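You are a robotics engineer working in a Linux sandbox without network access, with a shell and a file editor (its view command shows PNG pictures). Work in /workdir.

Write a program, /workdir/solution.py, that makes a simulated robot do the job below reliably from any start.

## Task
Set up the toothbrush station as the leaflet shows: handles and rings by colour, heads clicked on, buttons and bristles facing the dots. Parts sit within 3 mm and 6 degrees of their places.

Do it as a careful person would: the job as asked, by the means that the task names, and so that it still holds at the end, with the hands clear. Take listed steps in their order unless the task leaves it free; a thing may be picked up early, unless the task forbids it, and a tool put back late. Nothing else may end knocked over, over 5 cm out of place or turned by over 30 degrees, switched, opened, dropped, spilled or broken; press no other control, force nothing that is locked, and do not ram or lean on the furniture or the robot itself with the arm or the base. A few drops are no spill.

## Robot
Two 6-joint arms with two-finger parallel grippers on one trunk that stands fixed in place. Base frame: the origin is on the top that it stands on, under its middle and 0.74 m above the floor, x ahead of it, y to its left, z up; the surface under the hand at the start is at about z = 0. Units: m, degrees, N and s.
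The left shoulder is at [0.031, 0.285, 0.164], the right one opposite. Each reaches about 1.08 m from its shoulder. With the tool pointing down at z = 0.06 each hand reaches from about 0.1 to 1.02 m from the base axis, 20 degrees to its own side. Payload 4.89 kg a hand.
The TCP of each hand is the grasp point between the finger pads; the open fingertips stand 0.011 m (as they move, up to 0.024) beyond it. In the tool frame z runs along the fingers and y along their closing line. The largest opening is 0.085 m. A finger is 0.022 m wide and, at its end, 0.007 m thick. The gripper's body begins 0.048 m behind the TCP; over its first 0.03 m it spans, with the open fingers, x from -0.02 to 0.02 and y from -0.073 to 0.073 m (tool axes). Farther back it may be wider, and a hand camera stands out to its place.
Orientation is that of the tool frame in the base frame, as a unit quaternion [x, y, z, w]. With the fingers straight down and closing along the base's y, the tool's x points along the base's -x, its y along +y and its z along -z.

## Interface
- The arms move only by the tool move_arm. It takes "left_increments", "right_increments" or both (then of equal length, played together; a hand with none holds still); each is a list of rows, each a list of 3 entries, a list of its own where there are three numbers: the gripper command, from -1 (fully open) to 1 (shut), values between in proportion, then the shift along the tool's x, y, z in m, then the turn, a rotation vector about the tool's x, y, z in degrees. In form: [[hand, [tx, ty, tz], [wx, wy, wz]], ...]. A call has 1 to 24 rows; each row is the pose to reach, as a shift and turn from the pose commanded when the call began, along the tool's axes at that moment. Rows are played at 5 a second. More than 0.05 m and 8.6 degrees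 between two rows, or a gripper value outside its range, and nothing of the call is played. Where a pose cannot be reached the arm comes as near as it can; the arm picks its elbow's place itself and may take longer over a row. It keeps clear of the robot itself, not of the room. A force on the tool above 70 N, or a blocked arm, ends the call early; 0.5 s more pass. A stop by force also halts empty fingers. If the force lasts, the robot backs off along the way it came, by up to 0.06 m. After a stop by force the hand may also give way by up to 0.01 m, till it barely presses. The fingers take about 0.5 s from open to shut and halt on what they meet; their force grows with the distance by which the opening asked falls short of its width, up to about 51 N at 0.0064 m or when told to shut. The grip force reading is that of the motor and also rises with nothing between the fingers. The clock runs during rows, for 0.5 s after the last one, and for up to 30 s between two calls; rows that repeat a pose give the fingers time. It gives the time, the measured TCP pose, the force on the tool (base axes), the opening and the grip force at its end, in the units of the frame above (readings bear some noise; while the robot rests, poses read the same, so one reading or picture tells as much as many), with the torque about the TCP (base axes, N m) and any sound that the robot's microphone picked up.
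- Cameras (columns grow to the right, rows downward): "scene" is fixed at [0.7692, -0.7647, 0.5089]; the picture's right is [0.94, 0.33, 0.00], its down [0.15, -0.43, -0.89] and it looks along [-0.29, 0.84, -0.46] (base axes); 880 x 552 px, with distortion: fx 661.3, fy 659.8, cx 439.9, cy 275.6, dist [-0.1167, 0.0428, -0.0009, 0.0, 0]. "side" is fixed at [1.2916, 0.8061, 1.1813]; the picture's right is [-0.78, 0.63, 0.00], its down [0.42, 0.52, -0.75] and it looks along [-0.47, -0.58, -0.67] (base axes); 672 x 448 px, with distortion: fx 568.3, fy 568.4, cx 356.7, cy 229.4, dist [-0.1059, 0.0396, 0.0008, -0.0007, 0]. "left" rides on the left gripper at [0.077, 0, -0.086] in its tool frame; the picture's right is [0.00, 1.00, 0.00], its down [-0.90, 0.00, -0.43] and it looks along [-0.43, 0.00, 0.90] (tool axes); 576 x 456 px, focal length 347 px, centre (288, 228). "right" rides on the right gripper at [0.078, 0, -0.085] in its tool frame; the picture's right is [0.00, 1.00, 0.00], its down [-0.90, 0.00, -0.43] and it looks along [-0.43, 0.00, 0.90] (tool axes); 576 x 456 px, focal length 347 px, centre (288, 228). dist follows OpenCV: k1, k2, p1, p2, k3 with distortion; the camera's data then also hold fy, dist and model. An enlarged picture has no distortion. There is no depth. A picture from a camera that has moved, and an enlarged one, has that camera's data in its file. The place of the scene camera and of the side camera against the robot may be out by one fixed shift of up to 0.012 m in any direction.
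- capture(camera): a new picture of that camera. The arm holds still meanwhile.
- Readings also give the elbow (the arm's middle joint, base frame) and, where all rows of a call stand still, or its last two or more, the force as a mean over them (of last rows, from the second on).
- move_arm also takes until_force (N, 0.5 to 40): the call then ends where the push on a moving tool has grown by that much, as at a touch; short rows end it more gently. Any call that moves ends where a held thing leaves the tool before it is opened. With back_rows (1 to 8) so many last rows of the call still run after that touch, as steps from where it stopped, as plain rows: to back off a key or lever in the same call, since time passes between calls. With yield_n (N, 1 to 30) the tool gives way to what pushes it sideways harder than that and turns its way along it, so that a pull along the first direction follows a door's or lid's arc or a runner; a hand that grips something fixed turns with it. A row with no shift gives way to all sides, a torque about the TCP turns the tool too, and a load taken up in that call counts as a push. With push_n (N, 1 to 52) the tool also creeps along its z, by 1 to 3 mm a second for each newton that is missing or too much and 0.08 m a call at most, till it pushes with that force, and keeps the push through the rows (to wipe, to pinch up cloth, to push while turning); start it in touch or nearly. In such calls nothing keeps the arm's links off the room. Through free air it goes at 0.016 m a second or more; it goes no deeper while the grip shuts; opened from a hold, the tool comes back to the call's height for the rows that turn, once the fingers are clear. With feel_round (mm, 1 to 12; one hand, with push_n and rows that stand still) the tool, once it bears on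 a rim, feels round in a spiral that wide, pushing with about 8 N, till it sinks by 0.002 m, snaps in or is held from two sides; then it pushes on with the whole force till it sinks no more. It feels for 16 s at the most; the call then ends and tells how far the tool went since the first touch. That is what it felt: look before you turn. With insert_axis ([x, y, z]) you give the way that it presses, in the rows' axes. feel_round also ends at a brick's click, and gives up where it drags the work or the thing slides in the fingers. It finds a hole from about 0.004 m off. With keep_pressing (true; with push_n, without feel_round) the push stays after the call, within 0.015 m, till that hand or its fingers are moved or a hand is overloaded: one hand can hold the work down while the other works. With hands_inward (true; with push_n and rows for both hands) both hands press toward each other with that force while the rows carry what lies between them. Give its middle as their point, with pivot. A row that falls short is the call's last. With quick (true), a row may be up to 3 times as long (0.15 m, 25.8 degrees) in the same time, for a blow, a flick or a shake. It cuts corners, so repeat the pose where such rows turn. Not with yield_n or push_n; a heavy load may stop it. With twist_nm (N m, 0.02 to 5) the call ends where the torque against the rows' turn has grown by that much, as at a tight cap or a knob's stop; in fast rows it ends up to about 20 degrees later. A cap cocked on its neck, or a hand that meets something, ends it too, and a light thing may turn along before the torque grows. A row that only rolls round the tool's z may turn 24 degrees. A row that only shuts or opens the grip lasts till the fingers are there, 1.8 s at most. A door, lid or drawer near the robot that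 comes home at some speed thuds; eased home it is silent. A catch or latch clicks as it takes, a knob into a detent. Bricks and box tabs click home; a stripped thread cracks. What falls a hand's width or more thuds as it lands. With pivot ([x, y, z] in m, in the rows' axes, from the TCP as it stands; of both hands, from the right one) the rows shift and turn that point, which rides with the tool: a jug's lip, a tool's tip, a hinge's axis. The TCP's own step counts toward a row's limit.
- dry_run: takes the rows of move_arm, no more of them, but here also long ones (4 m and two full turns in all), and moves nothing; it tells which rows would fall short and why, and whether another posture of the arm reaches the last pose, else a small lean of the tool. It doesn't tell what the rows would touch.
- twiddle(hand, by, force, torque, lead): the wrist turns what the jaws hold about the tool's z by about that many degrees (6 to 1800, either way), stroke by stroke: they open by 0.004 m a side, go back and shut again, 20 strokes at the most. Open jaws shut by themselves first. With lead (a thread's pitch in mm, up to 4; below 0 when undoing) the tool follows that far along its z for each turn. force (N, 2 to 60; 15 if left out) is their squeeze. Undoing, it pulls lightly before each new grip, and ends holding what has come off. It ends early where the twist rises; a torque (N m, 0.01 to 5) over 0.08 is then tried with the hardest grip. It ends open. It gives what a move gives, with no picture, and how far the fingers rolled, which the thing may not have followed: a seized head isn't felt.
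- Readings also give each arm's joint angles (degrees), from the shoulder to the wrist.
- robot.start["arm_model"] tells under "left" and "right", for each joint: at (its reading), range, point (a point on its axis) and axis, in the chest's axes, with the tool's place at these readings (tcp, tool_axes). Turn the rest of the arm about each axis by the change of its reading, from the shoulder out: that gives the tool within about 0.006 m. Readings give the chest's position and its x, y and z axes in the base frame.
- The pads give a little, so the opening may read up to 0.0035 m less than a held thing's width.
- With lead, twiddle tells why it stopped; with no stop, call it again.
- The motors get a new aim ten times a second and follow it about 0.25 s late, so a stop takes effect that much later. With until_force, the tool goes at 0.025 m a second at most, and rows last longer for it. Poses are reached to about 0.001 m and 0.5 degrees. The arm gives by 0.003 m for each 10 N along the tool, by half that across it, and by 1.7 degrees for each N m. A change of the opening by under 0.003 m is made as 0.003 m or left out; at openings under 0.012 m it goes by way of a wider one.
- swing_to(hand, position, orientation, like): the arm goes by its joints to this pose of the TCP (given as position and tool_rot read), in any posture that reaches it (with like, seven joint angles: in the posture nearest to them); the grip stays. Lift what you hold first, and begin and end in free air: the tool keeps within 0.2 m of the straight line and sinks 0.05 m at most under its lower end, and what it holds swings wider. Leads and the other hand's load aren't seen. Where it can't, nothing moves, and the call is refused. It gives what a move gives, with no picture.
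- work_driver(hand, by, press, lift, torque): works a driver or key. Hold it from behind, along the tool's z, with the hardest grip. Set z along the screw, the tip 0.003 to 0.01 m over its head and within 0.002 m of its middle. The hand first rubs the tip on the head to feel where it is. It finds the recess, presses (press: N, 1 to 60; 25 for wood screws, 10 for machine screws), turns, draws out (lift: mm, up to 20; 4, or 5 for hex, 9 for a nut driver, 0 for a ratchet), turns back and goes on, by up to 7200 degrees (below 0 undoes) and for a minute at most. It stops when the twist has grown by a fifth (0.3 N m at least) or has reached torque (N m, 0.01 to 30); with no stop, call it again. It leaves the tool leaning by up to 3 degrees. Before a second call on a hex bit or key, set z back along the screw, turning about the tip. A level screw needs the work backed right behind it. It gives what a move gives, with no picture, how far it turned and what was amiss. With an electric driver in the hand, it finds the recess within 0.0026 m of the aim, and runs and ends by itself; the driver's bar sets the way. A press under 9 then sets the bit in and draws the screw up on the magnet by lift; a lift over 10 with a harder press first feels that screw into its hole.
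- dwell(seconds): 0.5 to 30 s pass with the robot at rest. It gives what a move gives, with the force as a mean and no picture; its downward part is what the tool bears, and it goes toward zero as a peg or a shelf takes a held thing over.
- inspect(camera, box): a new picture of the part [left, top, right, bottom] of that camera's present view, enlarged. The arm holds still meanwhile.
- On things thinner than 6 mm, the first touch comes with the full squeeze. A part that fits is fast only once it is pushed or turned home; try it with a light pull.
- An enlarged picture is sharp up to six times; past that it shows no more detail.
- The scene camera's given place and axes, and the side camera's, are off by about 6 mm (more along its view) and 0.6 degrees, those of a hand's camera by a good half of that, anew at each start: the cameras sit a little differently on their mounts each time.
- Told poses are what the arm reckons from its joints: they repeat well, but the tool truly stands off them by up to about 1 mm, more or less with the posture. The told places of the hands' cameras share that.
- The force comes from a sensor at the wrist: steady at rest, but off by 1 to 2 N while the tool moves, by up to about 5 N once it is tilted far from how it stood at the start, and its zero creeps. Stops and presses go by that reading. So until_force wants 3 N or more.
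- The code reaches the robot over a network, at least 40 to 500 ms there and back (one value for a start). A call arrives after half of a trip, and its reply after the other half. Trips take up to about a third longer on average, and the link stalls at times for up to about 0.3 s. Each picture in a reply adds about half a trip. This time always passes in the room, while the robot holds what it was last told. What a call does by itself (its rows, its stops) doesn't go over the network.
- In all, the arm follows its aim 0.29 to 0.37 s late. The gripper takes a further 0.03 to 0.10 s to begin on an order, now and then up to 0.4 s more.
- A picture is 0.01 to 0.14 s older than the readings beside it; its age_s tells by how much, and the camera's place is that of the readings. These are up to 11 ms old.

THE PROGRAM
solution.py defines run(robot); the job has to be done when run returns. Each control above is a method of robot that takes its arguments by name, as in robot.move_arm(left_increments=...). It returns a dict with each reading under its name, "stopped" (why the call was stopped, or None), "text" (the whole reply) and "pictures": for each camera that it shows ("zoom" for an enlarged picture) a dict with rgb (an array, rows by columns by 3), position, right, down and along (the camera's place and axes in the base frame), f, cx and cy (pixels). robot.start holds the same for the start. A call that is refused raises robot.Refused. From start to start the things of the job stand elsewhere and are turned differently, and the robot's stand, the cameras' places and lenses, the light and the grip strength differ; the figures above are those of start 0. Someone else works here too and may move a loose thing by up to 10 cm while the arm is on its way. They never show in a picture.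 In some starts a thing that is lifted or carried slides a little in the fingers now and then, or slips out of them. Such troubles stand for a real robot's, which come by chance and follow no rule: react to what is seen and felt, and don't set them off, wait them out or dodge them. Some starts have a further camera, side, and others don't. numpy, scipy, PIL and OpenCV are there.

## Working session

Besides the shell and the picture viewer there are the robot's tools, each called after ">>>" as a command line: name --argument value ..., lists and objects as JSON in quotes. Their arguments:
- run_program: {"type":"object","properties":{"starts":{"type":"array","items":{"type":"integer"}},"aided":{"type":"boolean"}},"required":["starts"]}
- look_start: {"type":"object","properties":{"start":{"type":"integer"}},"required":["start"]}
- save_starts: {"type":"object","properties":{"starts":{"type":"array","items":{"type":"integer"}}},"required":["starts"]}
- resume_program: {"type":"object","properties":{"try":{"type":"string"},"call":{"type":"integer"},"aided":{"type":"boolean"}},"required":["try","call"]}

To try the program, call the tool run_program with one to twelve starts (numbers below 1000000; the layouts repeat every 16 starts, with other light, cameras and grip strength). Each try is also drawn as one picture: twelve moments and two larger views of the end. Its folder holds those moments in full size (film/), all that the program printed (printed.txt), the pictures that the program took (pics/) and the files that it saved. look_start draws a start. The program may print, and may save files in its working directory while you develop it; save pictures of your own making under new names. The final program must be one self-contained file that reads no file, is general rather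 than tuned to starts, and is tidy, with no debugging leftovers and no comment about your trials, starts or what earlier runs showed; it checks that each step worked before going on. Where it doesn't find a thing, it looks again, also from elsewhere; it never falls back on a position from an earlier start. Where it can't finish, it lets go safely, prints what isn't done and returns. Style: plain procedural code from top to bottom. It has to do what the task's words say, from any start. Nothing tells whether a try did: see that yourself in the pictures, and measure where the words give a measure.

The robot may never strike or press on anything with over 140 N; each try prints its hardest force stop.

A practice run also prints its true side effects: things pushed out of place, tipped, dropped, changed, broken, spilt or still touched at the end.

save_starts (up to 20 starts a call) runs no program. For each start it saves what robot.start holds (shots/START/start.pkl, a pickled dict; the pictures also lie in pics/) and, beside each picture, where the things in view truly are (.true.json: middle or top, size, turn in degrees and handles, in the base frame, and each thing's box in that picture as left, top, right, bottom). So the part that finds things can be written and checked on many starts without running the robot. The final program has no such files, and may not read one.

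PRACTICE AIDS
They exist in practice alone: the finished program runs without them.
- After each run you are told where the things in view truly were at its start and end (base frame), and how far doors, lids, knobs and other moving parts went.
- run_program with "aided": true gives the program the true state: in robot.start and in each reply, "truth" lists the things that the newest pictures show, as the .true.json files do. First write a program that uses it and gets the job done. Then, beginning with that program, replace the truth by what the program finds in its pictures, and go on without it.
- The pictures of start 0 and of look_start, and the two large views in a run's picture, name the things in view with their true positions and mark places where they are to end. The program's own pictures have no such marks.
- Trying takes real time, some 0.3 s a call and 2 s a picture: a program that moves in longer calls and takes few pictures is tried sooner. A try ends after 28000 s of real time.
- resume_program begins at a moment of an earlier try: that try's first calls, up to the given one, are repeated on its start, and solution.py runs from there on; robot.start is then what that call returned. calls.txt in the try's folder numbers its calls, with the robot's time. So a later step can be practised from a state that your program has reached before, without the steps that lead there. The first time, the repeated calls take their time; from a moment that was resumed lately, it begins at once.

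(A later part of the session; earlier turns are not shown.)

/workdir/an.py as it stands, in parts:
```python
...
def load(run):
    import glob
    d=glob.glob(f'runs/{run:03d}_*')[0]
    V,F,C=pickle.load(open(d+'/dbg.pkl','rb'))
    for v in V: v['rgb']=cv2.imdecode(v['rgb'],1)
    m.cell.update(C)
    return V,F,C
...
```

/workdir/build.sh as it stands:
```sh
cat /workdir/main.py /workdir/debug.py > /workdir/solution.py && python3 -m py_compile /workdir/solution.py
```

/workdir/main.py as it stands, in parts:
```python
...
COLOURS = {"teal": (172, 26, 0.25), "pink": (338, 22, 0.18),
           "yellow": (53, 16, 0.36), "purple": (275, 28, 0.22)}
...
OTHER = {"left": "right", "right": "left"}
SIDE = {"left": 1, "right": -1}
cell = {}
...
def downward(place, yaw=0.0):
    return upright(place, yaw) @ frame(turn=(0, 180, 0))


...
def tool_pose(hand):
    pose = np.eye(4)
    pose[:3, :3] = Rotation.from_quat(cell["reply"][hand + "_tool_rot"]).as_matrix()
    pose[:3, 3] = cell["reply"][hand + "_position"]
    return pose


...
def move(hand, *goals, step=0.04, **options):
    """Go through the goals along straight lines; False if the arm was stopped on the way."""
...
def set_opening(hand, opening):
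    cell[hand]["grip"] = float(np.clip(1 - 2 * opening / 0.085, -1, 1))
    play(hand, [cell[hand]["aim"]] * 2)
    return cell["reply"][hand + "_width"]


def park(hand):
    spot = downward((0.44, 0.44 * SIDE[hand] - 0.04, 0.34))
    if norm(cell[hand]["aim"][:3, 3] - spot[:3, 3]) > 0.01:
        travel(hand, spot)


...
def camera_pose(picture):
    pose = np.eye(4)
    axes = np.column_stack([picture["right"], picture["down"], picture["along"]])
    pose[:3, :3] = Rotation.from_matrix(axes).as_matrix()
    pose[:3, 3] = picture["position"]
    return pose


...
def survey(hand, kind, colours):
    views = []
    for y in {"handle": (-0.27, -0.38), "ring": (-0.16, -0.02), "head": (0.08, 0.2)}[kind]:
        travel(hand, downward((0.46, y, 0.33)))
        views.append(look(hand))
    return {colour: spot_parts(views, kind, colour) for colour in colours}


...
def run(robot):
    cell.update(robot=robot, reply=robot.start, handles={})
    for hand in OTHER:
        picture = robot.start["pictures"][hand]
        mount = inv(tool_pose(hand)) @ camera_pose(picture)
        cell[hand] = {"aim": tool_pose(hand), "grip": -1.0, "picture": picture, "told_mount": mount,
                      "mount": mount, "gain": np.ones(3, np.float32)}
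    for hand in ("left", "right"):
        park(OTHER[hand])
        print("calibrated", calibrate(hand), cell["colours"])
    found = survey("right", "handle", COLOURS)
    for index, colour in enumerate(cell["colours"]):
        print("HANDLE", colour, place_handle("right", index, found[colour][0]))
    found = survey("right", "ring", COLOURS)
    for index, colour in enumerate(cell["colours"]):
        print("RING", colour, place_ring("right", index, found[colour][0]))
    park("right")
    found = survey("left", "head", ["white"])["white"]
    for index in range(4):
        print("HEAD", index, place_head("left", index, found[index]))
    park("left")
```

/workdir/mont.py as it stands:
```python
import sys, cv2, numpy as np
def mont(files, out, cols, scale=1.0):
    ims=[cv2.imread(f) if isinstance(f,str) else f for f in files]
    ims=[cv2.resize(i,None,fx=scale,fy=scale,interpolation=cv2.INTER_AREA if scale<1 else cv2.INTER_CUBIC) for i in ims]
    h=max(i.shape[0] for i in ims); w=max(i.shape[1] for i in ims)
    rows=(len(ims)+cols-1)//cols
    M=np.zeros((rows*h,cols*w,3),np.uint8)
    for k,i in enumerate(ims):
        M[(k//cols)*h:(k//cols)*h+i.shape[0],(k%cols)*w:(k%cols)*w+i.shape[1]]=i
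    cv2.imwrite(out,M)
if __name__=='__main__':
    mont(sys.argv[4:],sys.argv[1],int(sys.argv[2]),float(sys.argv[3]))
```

View /workdir/runs/009_start1/film.png

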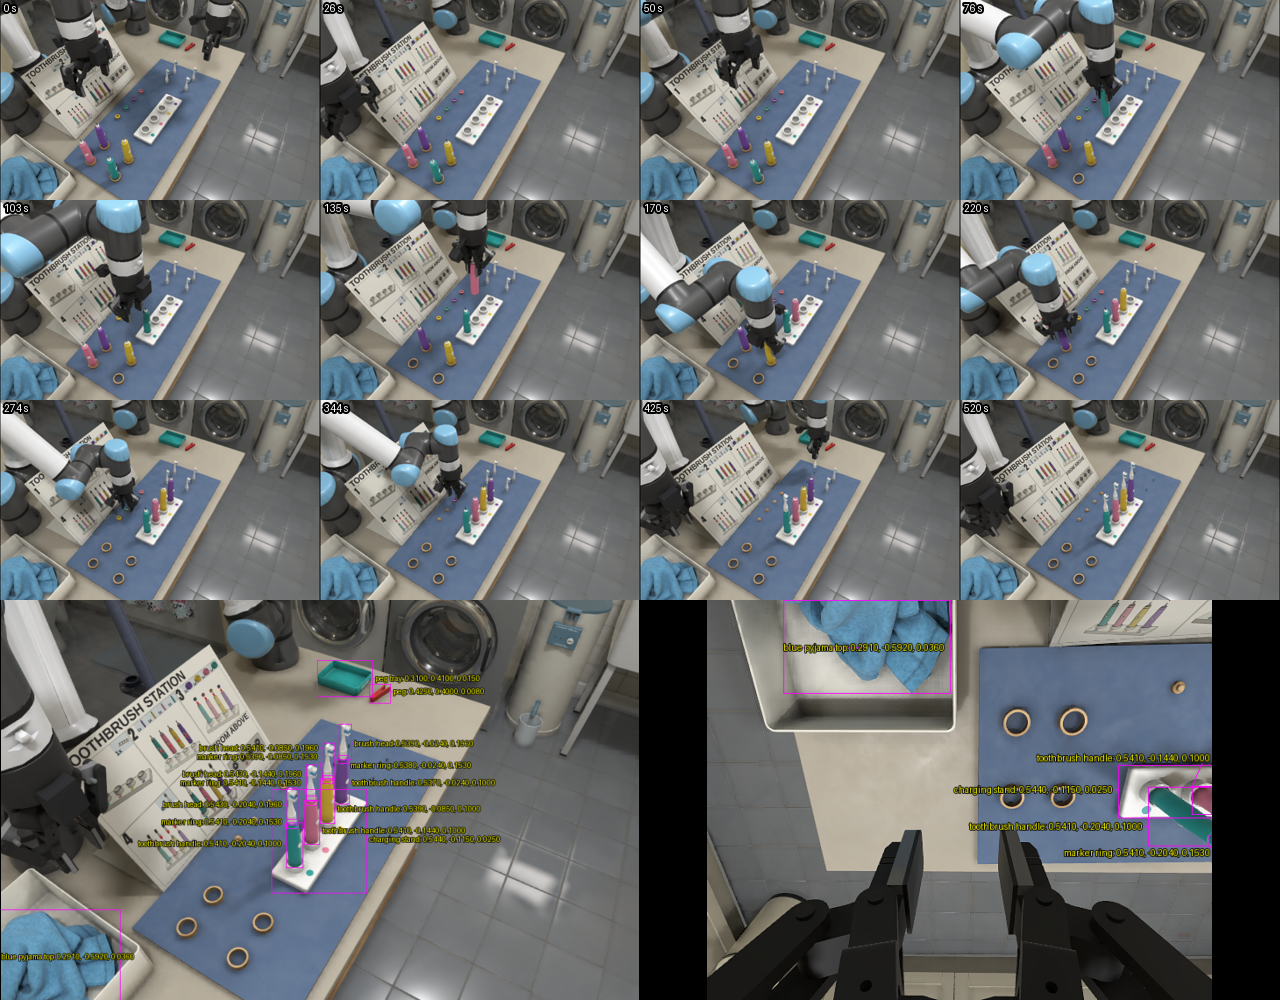

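```bash
cd /workdir && ls shots/1 shots/1/pics; python3 -c "
import pickle,json
s=pickle.load(open('shots/1/start.pkl','rb'))
print(s.keys()); print(json.dumps(s['arm_model'],default=lambda x:x.tolist())[:3000])
"; cat shots/1/pics/*scene.true.json | head -c 5000; grep -n "leant" runs/*/dbg.txt runs/*/calls.txt | head
```

```text
shots/1:
pics
start.pkl

shots/1/pics:
000_left.json
000_left.png
000_left.true.json
000_right.json
000_right.png
000_right.true.json
000_scene.json
000_scene.png
000_scene.true.json
000_side.json
000_side.png
000_side.true.json
dict_keys(['stopped', 'text', 'time', 'left_position', 'left_tool_rot', 'left_contact_force', 'left_ft_torque', 'left_width', 'left_finger_force', 'left_joint angles', 'left_elbow', 'right_position', 'right_tool_rot', 'right_contact_force', 'right_ft_torque', 'right_width', 'right_finger_force', 'right_joint angles', 'right_elbow', 'chest position', 'chest axes', 'pictures', 'arm_model'])
{"left": {"at": [18.74, 23.86, 0.0, 73.88, 97.73, 89.98, 18.74], "range": [[-170.0, 170.0], [-95.0, 112.0], [0.0, 0.0], [2.0, 164.0], [-66.0, 273.0], [-170.0, 170.0], [-175.0, 175.0]], "point": [[0.06, 0.42, 0.0], [0.0157, 0.2893, 0.0], [0.0157, 0.2893, 0.0], [0.2205, 0.3581, 0.3887], [0.5884, 0.2333, 0.336], [0.5476, 0.1131, 0.336], [0.6423, 0.0809, 0.2359]], "axis": [[0.0, 0.0, -1.0], [0.3213, 0.947, 0.0], [0.0, 0.0, 0.0], [0.3213, 0.947, 0.0], [-0.3213, -0.947, 0.0], [0.947, -0.3213, -0.0001], [0.0002, 0.0004, 1.0]], "slides": [false, false, false, false, false, false, false], "tcp": [0.6422, 0.0809, 0.0939], "tool_axes": [[-1.0, 0.0, 0.0002], [0.0, 1.0, -0.0004], [-0.0002, -0.0004, -1.0]]}, "right": {"at": [-4.42, -13.35, 0.0, 102.28, 88.95, 90.02, -4.41], "range": [[-170.0, 170.0], [-95.0, 112.0], [0.0, 0.0], [2.0, 164.0], [-66.0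, 273.0], [-170.0, 170.0], [-175.0, 175.0]], "point": [[0.06, -0.42, 0.0], [0.0706, -0.2824, 0.0], [0.0706, -0.2824, 0.0], [-0.0373, -0.4055, 0.4136], [0.3535, -0.4356, 0.4208], [0.3633, -0.309, 0.4208], [0.463, -0.3168, 0.3208]], "axis": [[0.0, 0.0, 1.0], [0.077, 0.997, 0.0], [0.0, 0.0, 0.0], [0.077, 0.997, 0.0], [-0.077, -0.997, 0.0], [-0.997, 0.077, -0.0002], [0.0001, -0.0004, -1.0]], "slides": [false, false, false, false, false, false, false], "tcp": [0.463, -0.3168, 0.1788], "tool_axes": [[-1.0, 0.0001, -0.0001], [0.0001, 1.0, -0.0004], [0.0001, -0.0004, -1.0]]}}
{"time_s": 0.0, "things": [{"name": "charging stand", "centre": [0.536, -0.113, 0.025], "size": [0.25, 0.08, 0.034], "yaw": 90.0, "tilt": 0, "foot_top_z": [0.008, 0.042], "box": [367, 259, 501, 400]}, {"name": "toothbrush handle", "centre": [0.54, -0.403, 0.084], "size": [0.026, 0.026, 0.151], "yaw": 115.0, "tilt": 0, "foot_top_z": [0.008, 0.159], "box": [291, 429, 329, 497]}, {"name": "marker ring", "centre": [0.391, -0.142, 0.018], "size": [0.019, 0.019, 0.008], "yaw": 90.0, "tilt": 0, "foot_top_z": [0.014, 0.022], "box": [339, 290, 352, 303]}, {"name": "toothbrush handle", "centre": [0.43, -0.403, 0.084], "size": [0.026, 0.026, 0.151], "yaw": 50.0, "tilt": 0, "foot_top_z": [0.008, 0.159], "box": [216, 382, 261, 453]}, {"name": "marker ring", "centre": [0.391, -0.03, 0.018], "size": [0.019, 0.019, 0.008], "yaw": 90.0, "tilt": 0, "foot_top_z": [0.014, 0.022], "box": [381, 246, 394, 257]}, {"name": "toothbrush handle", "centre": [0.54, -0.328, 0.084], "size": [0.026, 0.026, 0.151], "yaw": 90.0, "tilt": 0, "foot_top_z": [0.008, 0.159], "box": [333, 378, 365, 449]}, {"name": "marker ring", "centre": [0.391, -0.198, 0.018], "size": [0.019, 0.019, 0.008], "yaw": 90.0, "tilt": 0, "foot_top_z": [0.014, 0.022], "box":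 [316, 315, 330, 328]}, {"name": "toothbrush handle", "centre": [0.43, -0.328, 0.084], "size": [0.026, 0.026, 0.151], "yaw": 145.0, "tilt": 0, "foot_top_z": [0.008, 0.159], "box": [260, 336, 297, 409]}, {"name": "marker ring", "centre": [0.391, -0.086, 0.018], "size": [0.019, 0.019, 0.008], "yaw": 90.0, "tilt": 0, "foot_top_z": [0.014, 0.022], "box": [361, 268, 374, 279]}, {"name": "brush head", "centre": [0.559, 0.087, 0.047], "size": [0.015, 0.019, 0.077], "yaw": 90.0, "tilt": 0, "foot_top_z": [0.008, 0.085], "box": [507, 212, 523, 251]}, {"name": "brush head", "centre": [0.559, 0.162, 0.047], "size": [0.015, 0.019, 0.077], "yaw": 90.0, "tilt": 0, "foot_top_z": [0.008, 0.085], "box": [527, 185, 543, 224]}, {"name": "brush head", "centre": [0.459, 0.087, 0.047], "size": [0.015, 0.019, 0.077], "yaw": 90.0, "tilt": 0, "foot_top_z": [0.008, 0.085], "box": [454, 191, 467, 230]}, {"name": "brush head", "centre": [0.459, 0.162, 0.047], "size": [0.015, 0.019, 0.077], "yaw": 90.0, "tilt": 0, "foot_top_z": [0.008, 0.085], "box": [476, 166, 489, 204]}, {"name": "blue work board", "centre": [0.506, -0.113, 0.01], "size": [0.68, 0.33, 0.02], "yaw": 90.0, "tilt": 0, "foot_top_z": [0.0, 0.02], "box": [174, 163, 607, 566]}, {"name": "leaflet", "centre": [0.208, -0.156, 0.133], "size": [0.42, 0.193, 0.265], "yaw": 92.0, "tilt": 0, "foot_top_z": [0.0, 0.265], "box": [56, 51, 372, 387]}, {"name": "blue pyjama top", "centre": [0.291, -0.592, 0.036], "corners": [[0.343, -0.495, 0.028], [0.191, -0.663, 0.008], [0.239, -0.693, 0.008], [0.408, -0.545, 0.013]], "top_z": 0.115, "own_corners": [[0.296, -0.671, 0.005], [0.286, -0.599, 0.005], [0.389, -0.543, 0.005], [0.214, -0.647, 0.005]], "lies_open": 0.2, "neck": [0.312, -0.508, 0.009], "box": [-14, 427, 164, 562]}]}runs/009_start1/dbg.txt:1: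  t2 r [ 439.5 -480.4  340.1] F[-0.3, 0.1, -0.9] w85.3  ['the right upper arm leant on something, up to 21 N']
runs/009_start1/dbg.txt:4:  t4 l [469.8 -80.2 339.5] F[0.5, 0.5, 0.0] w85.3  ['the right upper arm leant on something, up to 7 N']
runs/009_start1/dbg.txt:6:  t8 l [ 540.2 -123.4  280.6] F[-0.3, 0.1, 0.3] w85.3  ['the right upper arm leant on something, up to 6 N']
runs/009_start1/dbg.txt:7:  t10 l [505.  -84.3 249.3] F[0.0, 0.1, 0.4] w85.3  ['the right upper arm leant on something, up to 6 N']
runs/009_start1/dbg.txt:13:  t26 l [438.7 399.7 339.9] F[0.3, -0.5, -0.1] w85.3  ['the right upper arm leant on something, up to 4 N']
runs/009_start1/dbg.txt:282:  t367 r [ 439.2 -480.5  339. ] F[-0.5, -0.4, 0.5] w34.1  ['the right upper arm leant on something, up to 12 N']
runs/009_start1/dbg.txt:284:  t370 l [459.4  79.5 329.8] F[-0.3, 0.5, -0.3] w85.3  ['the right upper arm leant on something, up to 4 N']
runs/009_start1/dbg.txt:285:  t372 l [460.  199.8 330. ] F[0.2, -0.3, 0.6] w85.3  ['the right upper arm leant on something, up to 5 N']
runs/009_start1/dbg.txt:297:  t375 l [460.1  83.4 124.9] F[0.1, 0.2, 0.7] w30.4  ['the right upper arm leant on something, up to 6 N']
runs/009_start1/dbg.txt:331:  t413 l [458.  158.6 126.2] F[0.3, -0.1, 1.1] w29.6  ['the right upper arm leant on something, up to 5 N']
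```

```bash
cd /workdir && python3 -c "
import json,glob,pickle
for s in range(16):
    T=json.load(open(f'shots/{s}/pics/000_scene.true.json'))['things']
    L=[t for t in T if t['name']=='leaflet'][0]; S=[t for t in T if t['name']=='charging stand'][0]
    H=min([t for t in T if t['name']=='toothbrush handle'],key=lambda t:t['centre'][0]+t['centre'][1])
    st=pickle.load(open(f'shots/{s}/start.pkl','rb'))
    print(s,L['centre'],L['yaw'],L['size'],'stand',S['centre'][:2],S['yaw'],'pink',H['centre'][:2],'pan',st['right_joint angles'][:2],st['left_joint angles'][:2],st['arm_model']['right']['point'][0],st['chest position'], 'side' in st['pictures'])
"; python3 - <<'E'
import cv2,glob
from mont import mont
ims=[]
for s in (1,8,0):
    im=cv2.imread(f'/workdir/shots/{s}/pics/000_scene.png'); ims.append(im[0:420,0:440])
mont(ims,'/workdir/m1.png',3,1.3)
E
```

```text
0 [0.207, -0.097, 0.133] 88.0 [0.42, 0.193, 0.265] stand [0.54, -0.076] 93.0 pink [0.451, -0.371] pan [-5.3, -13.4] [12.1, 13.0] [0.06, -0.42, 0.0] [-0.0, 0.0001, 0.1639] True
1 [0.208, -0.156, 0.133] 92.0 [0.42, 0.193, 0.265] stand [0.536, -0.113] 90.0 pink [0.43, -0.403] pan [-4.4, -13.3] [18.7, 23.9] [0.06, -0.42, 0.0] [0.0001, 0.0, 0.164] TrueTraceback (most recent call last):
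  File "<string>", line 5, in <module>
    L=[t for t in T if t['name']=='leaflet'][0]; S=[t for t in T if t['name']=='charging stand'][0]
      ~~~~~~~~~~~~~~~~~~~~~~~~~~~~~~~~~~~~~~^^^
IndexError: list index out of range
```

View /workdir/m1.png

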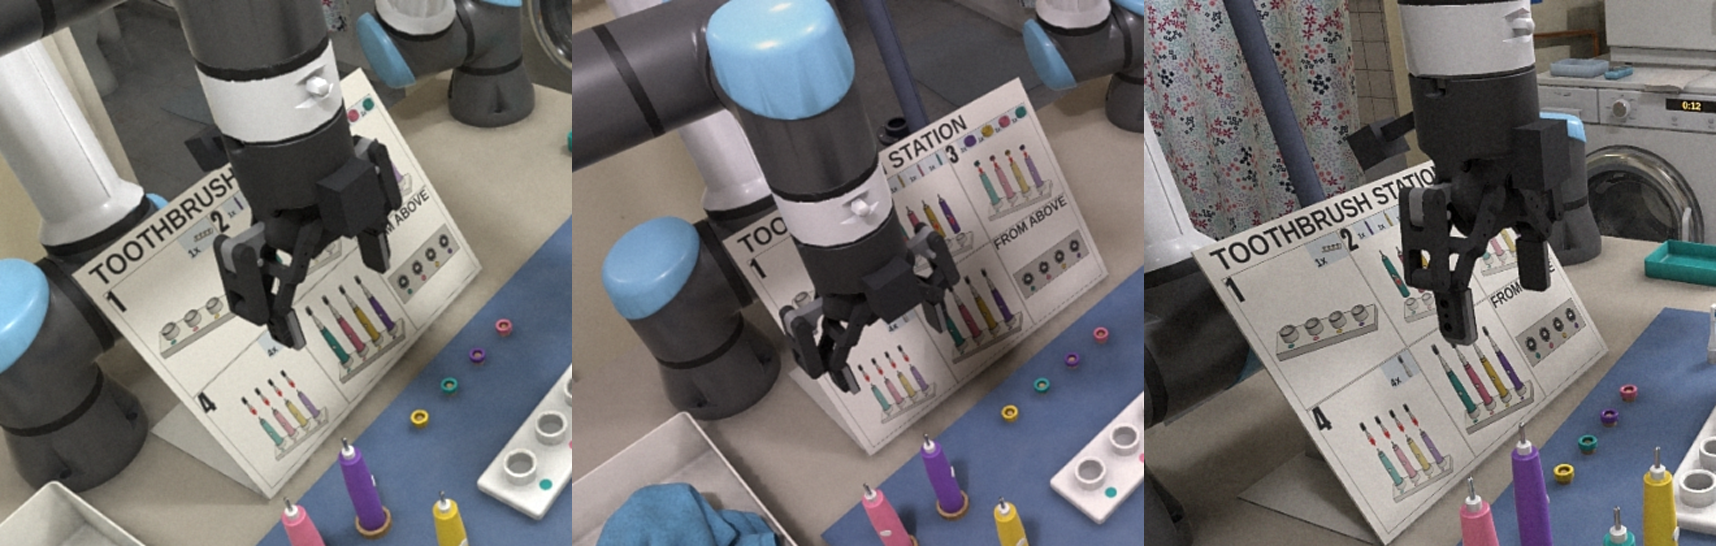

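```bash
cd /workdir && python3 -c "
import json,glob,pickle
for s in range(16):
    T=sum([json.load(open(f))['things'] for f in glob.glob(f'shots/{s}/pics/*.true.json')],[])
    L=([t for t in T if t['name']=='leaflet'] or [{'centre':0,'yaw':0}])[0]; S=[t for t in T if t['name']=='charging stand'][0]
    H=min([t for t in T if t['name']=='toothbrush handle'],key=lambda t:t['centre'][0]+t['centre'][1])
    st=pickle.load(open(f'shots/{s}/start.pkl','rb'))
    print(s,L['centre'],L['yaw'],'stand',S['centre'][:2],S['yaw'],'pink',H['centre'][:2],'pan',st['right_joint angles'][:2],st['left_joint angles'][:2],st['arm_model']['right']['point'][0],'side' in st['pictures'])
"
cat main.py > solution.py; cat >> solution.py <<'E'

def run(robot):
    cell.update(robot=robot, reply=robot.start, handles={})
    for hand in OTHER:
        picture = robot.start["pictures"][hand]
        mount = inv(tool_pose(hand)) @ camera_pose(picture)
        cell[hand] = {"aim": tool_pose(hand), "grip": -1.0, "picture": picture, "told_mount": mount,
                      "mount": mount, "gain": np.ones(3, np.float32)}
    def rep():
        r = cell["reply"]
        t = robot.capture(camera="scene")["truth"]
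        L = [(x["centre"], x["yaw"]) for x in t if x["name"] == "leaflet"]
        print(r["right_position"], r["right_joint angles"][:2], [l for l in r["text"].split("\n") if "leant" in l], L)
    move("left", downward((0.5, 0.3, 0.33)))
    move("right", downward((0.43, -0.33, 0.28))); rep()
    for y in np.arange(-0.345, -0.47, -0.015):
        move("right", downward((0.43, y, 0.28)), step=0.005); rep()
    move("right", downward((0.54, -0.40, 0.28))); rep()
    for y in np.arange(-0.42, -0.55, -0.02):
        move("right", downward((0.54, y, 0.28)), step=0.005); rep()
    move("right", downward((0.5, -0.3, 0.33)))
    move("left", downward((0.33, -0.1, 0.45), 0))
    robot.capture(camera="left")
    move("left", downward((0.25, 0.0, 0.45), -60))
    robot.capture(camera="left")
    move("left", downward((0.25, 0.1, 0.45), -110))
    robot.capture(camera="left")
E
```

```text
0 [0.207, -0.097, 0.133] 88.0 stand [0.54, -0.076] 93.0 pink [0.451, -0.371] pan [-5.3, -13.4] [12.1, 13.0] [0.06, -0.42, 0.0] True
1 [0.208, -0.156, 0.133] 92.0 stand [0.536, -0.113] 90.0 pink [0.43, -0.403] pan [-4.4, -13.3] [18.7, 23.9] [0.06, -0.42, 0.0] True
2 0 0 stand [0.525, -0.128] 90.0 pink [0.42, -0.418] pan [-5.5, -8.6] [17.8, 23.0] [0.06, -0.42, 0.0] True
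3 0 0 stand [0.537, -0.121] 91.0 pink [0.436, -0.412] pan [-8.1, -16.5] [18.7, 9.6] [0.06, -0.42, 0.0] True
4 0 0 stand [0.529, -0.049] 91.0 pink [0.428, -0.34] pan [0.8, 15.9] [13.7, 4.2] [0.06, -0.42, 0.0] True
5 [0.202, -0.104, 0.133] 90.0 stand [0.542, -0.086] 91.0 pink [0.44, -0.377] pan [-4.7, 2.7] [24.2, 1.8] [0.06, -0.42, 0.0] True
6 0 0 stand [0.535, -0.077] 90.0 pink [0.432, -0.367] pan [1.2, 3.0] [14.4, 5.9] [0.06, -0.42, 0.0] True
7 0 0 stand [0.545, -0.063] 91.0 pink [0.446, -0.355] pan [-12.3, 5.1] [5.7, 14.3] [0.06, -0.42, 0.0] True
8 [0.219, -0.149, 0.133] 91.0 stand [0.544, -0.112] 93.0 pink [0.452, -0.407] pan [-6.7, -15.1] [16.6, 7.3] [0.06, -0.42, 0.0] True
9 0 0 stand [0.522, -0.12] 91.0 pink [0.421, -0.412] pan [-10.8, -18.6] [16.8, 7.5] [0.06, -0.42, 0.0] True
10 [0.204, -0.075, 0.133] 91.0 stand [0.539, -0.052] 93.0 pink [0.447, -0.347] pan [3.7, -5.7] [6.7, 6.7] [0.06, -0.42, 0.0] True
11 0 0 stand [0.533, -0.111] 90.0 pink [0.43, -0.402] pan [-13.6, -10.6] [11.7, 8.8] [0.06, -0.42, 0.0] True
12 0 0 stand [0.528, -0.102] 89.0 pink [0.417, -0.39] pan [-10.5, -4.4] [17.3, 8.0] [0.06, -0.42, 0.0] True
13 0 0 stand [0.546, -0.085] 92.0 pink [0.452, -0.379] pan [-7.1, 3.0] [14.8, 5.4] [0.06, -0.42, 0.0] True
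14 [0.231, -0.119, 0.133] 89.0 stand [0.544, -0.083] 91.0 pink [0.442, -0.375] pan [-5.1, 10.0] [19.5, 10.8] [0.06, -0.42, 0.0] True
15 0 0 stand [0.542, -0.106] 91.0 pink [0.44, -0.397] pan [-6.6, -4.1] [16.5, 7.2] [0.06, -0.42, 0.0] True
```

>>> run_program --starts '[1]' --aided true

```text
start 1: the program ran to its end; ended at 46 s after 44 calls; force stops 0; side effects: none; picture: runs/010_start1/film.png
truly, at the start (base frame, m): charging stand middle [0.536, -0.113, 0.025], turned 90.0 degrees; toothbrush handle middle [0.54, -0.403, 0.084], turned 115.0 degrees; marker ring middle [0.391, -0.142, 0.018], turned 90.0 degrees; toothbrush handle middle [0.43, -0.403, 0.084], turned 50.0 degrees; marker ring middle [0.391, -0.03, 0.018], turned 90.0 degrees; toothbrush handle middle [0.54, -0.328, 0.084], turned 90.0 degrees; marker ring middle [0.391, -0.198, 0.018], turned 90.0 degrees; toothbrush handle middle [0.43, -0.328, 0.084], turned 145.0 degrees; marker ring middle [0.391, -0.086, 0.018], turned 90.0 degrees; brush head middle [0.559, 0.087, 0.047], turned 90.0 degrees; brush head middle [0.559, 0.162, 0.047], turned 90.0 degrees; brush head middle [0.459, 0.087, 0.047], turned 90.0 degrees; brush head middle [0.459, 0.162, 0.047], turned 90.0 degrees; blue work board middle [0.506, -0.113, 0.01], turned 90.0 degrees; leaflet middle [0.208, -0.156, 0.133], turned 92.0 degrees; blue pyjama top middle [0.291, -0.592, 0.036], its own corners (two of the hem, then the upper outer ends) [[0.296, -0.671, 0.005], [0.286, -0.599, 0.005], [0.389, -0.543, 0.005], [0.214, -0.647, 0.005]], the middle of its top edge [0.312, -0.508, 0.009], 20% lying open
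truly, at the end (base frame, m): charging stand middle [0.538, -0.114, 0.025], turned 90.0 degrees; toothbrush handle middle [0.543, -0.404, 0.084], turned 115.0 degrees; marker ring middle [0.393, -0.143, 0.018], turned 90.0 degrees; toothbrush handle middle [0.433, -0.404, 0.084], turned 50.0 degrees; marker ring middle [0.393, -0.031, 0.018], turned 90.0 degrees; toothbrush handle middle [0.543, -0.329, 0.084], turned 90.0 degrees; marker ring middle [0.392, -0.199, 0.018], turned 90.0 degrees; toothbrush handle middle [0.433, -0.329, 0.084], turned 145.0 degrees; marker ring middle [0.393, -0.087, 0.018], turned 90.0 degrees; brush head middle [0.56, 0.086, 0.047], turned 90.0 degrees; brush head middle [0.56, 0.161, 0.047], turned 90.0 degrees; brush head middle [0.46, 0.086, 0.047], turned 90.0 degrees; brush head middle [0.46, 0.161, 0.047], turned 90.0 degrees; blue work board middle [0.508, -0.114, 0.01], turned 90.0 degrees; leaflet middle [0.246, -0.149, 0.133], turned 90.0 degrees
[0.4304, -0.33, 0.2802] [-6.9, -18.2] [] [([0.208, -0.156, 0.133], 92.0)]
[0.4298, -0.3454, 0.2805] [-9.4, -18.8] [] [([0.208, -0.156, 0.133], 92.0)]
[0.4301, -0.3603, 0.2798] [-11.8, -19.2] [] [([0.21, -0.156, 0.133], 93.0)]
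[0.4296, -0.3746, 0.2804] [-14.1, -19.5] [] [([0.213, -0.157, 0.133], 93.0)]
[0.4303, -0.3896, 0.2801] [-16.4, -19.7] [] []
[0.4299, -0.4054, 0.2802] [-18.9, -19.9] [] []
[0.4299, -0.4199, 0.2799] [-21.2, -19.9] [] []
[0.4304, -0.4352, 0.2799] [-23.5, -19.8] ['the right upper arm leant on something, up to 12 N'] []
[0.4298, -0.4495, 0.2803] [-25.7, -19.8] ['the right upper arm leant on something, up to 20 N'] []
[0.4298, -0.4655, 0.2801] [-28.1, -19.5] ['the right upper arm leant on something, up to 25 N'] []
[0.5403, -0.3992, 0.2794] [-13.7, -3.3] [] []
[0.5398, -0.4202, 0.2801] [-16.2, -3.5] [] []
[0.5399, -0.4404, 0.28] [-18.6, -3.4] [] []
[0.5403, -0.4598, 0.2803] [-20.9, -3.2] [] []
[0.5402, -0.4795, 0.2802] [-23.1, -2.9] [] []
[0.5401, -0.5002, 0.2801] [-25.4, -2.5] [] []
[0.5399, -0.5202, 0.2799] [-27.7, -2.0] [] []
[0.5396, -0.5395, 0.2804] [-29.7, -1.4] ['the right upper arm leant on something, up to 7 N'] []
```

```bash
cd /workdir && cp main.py main_v1.py && python3 - <<'E'
s=open('main.py').read()
s=s.replace("spot = downward((0.44, 0.44 * SIDE[hand] - 0.04, 0.34))","spot = downward((0.44, 0.40, 0.34) if hand == 'left' else (0.38, -0.31, 0.52))")
i=s.index('    found = survey("right", "handle", COLOURS)')
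s=s[:i]+'''    import traceback
    def attempt(name, f, hand, index, poses):
        try:
            print(name, index, f(hand, index, poses[0]), round(cell["reply"]["time"]))
        except Exception:
            print(name, index, traceback.format_exc()[-300:])
        if cell[hand]["grip"] > 0.9:
            set_opening(hand, 0.04)
    found = survey("right", "handle", COLOURS)
    for index, colour in enumerate(cell["colours"]):
        attempt("HANDLE", place_handle, "right", index, found[colour])
    found = survey("right", "ring", COLOURS)
    for index, colour in enumerate(cell["colours"]):
        attempt("RING", place_ring, "right", index, found[colour])
    park("right")
    found = survey("left", "head", ["white"])["white"]
    for index in range(4):
        attempt("HEAD", place_head, "left", index, found[index:])
    park("left")
'''
open('main.py','w').write(s)
E
sh build.sh; nproc; free -g; df -h /workdir | tail -1; du -sh runs/009_start1
```

```text
2
               total        used        free      shared  buff/cache   available
Mem:               3           0           3           0           0           3
Swap:              0           0           0
/dev/vda        252G  1.7G   80G   2% /
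39M	runs/009_start1
```

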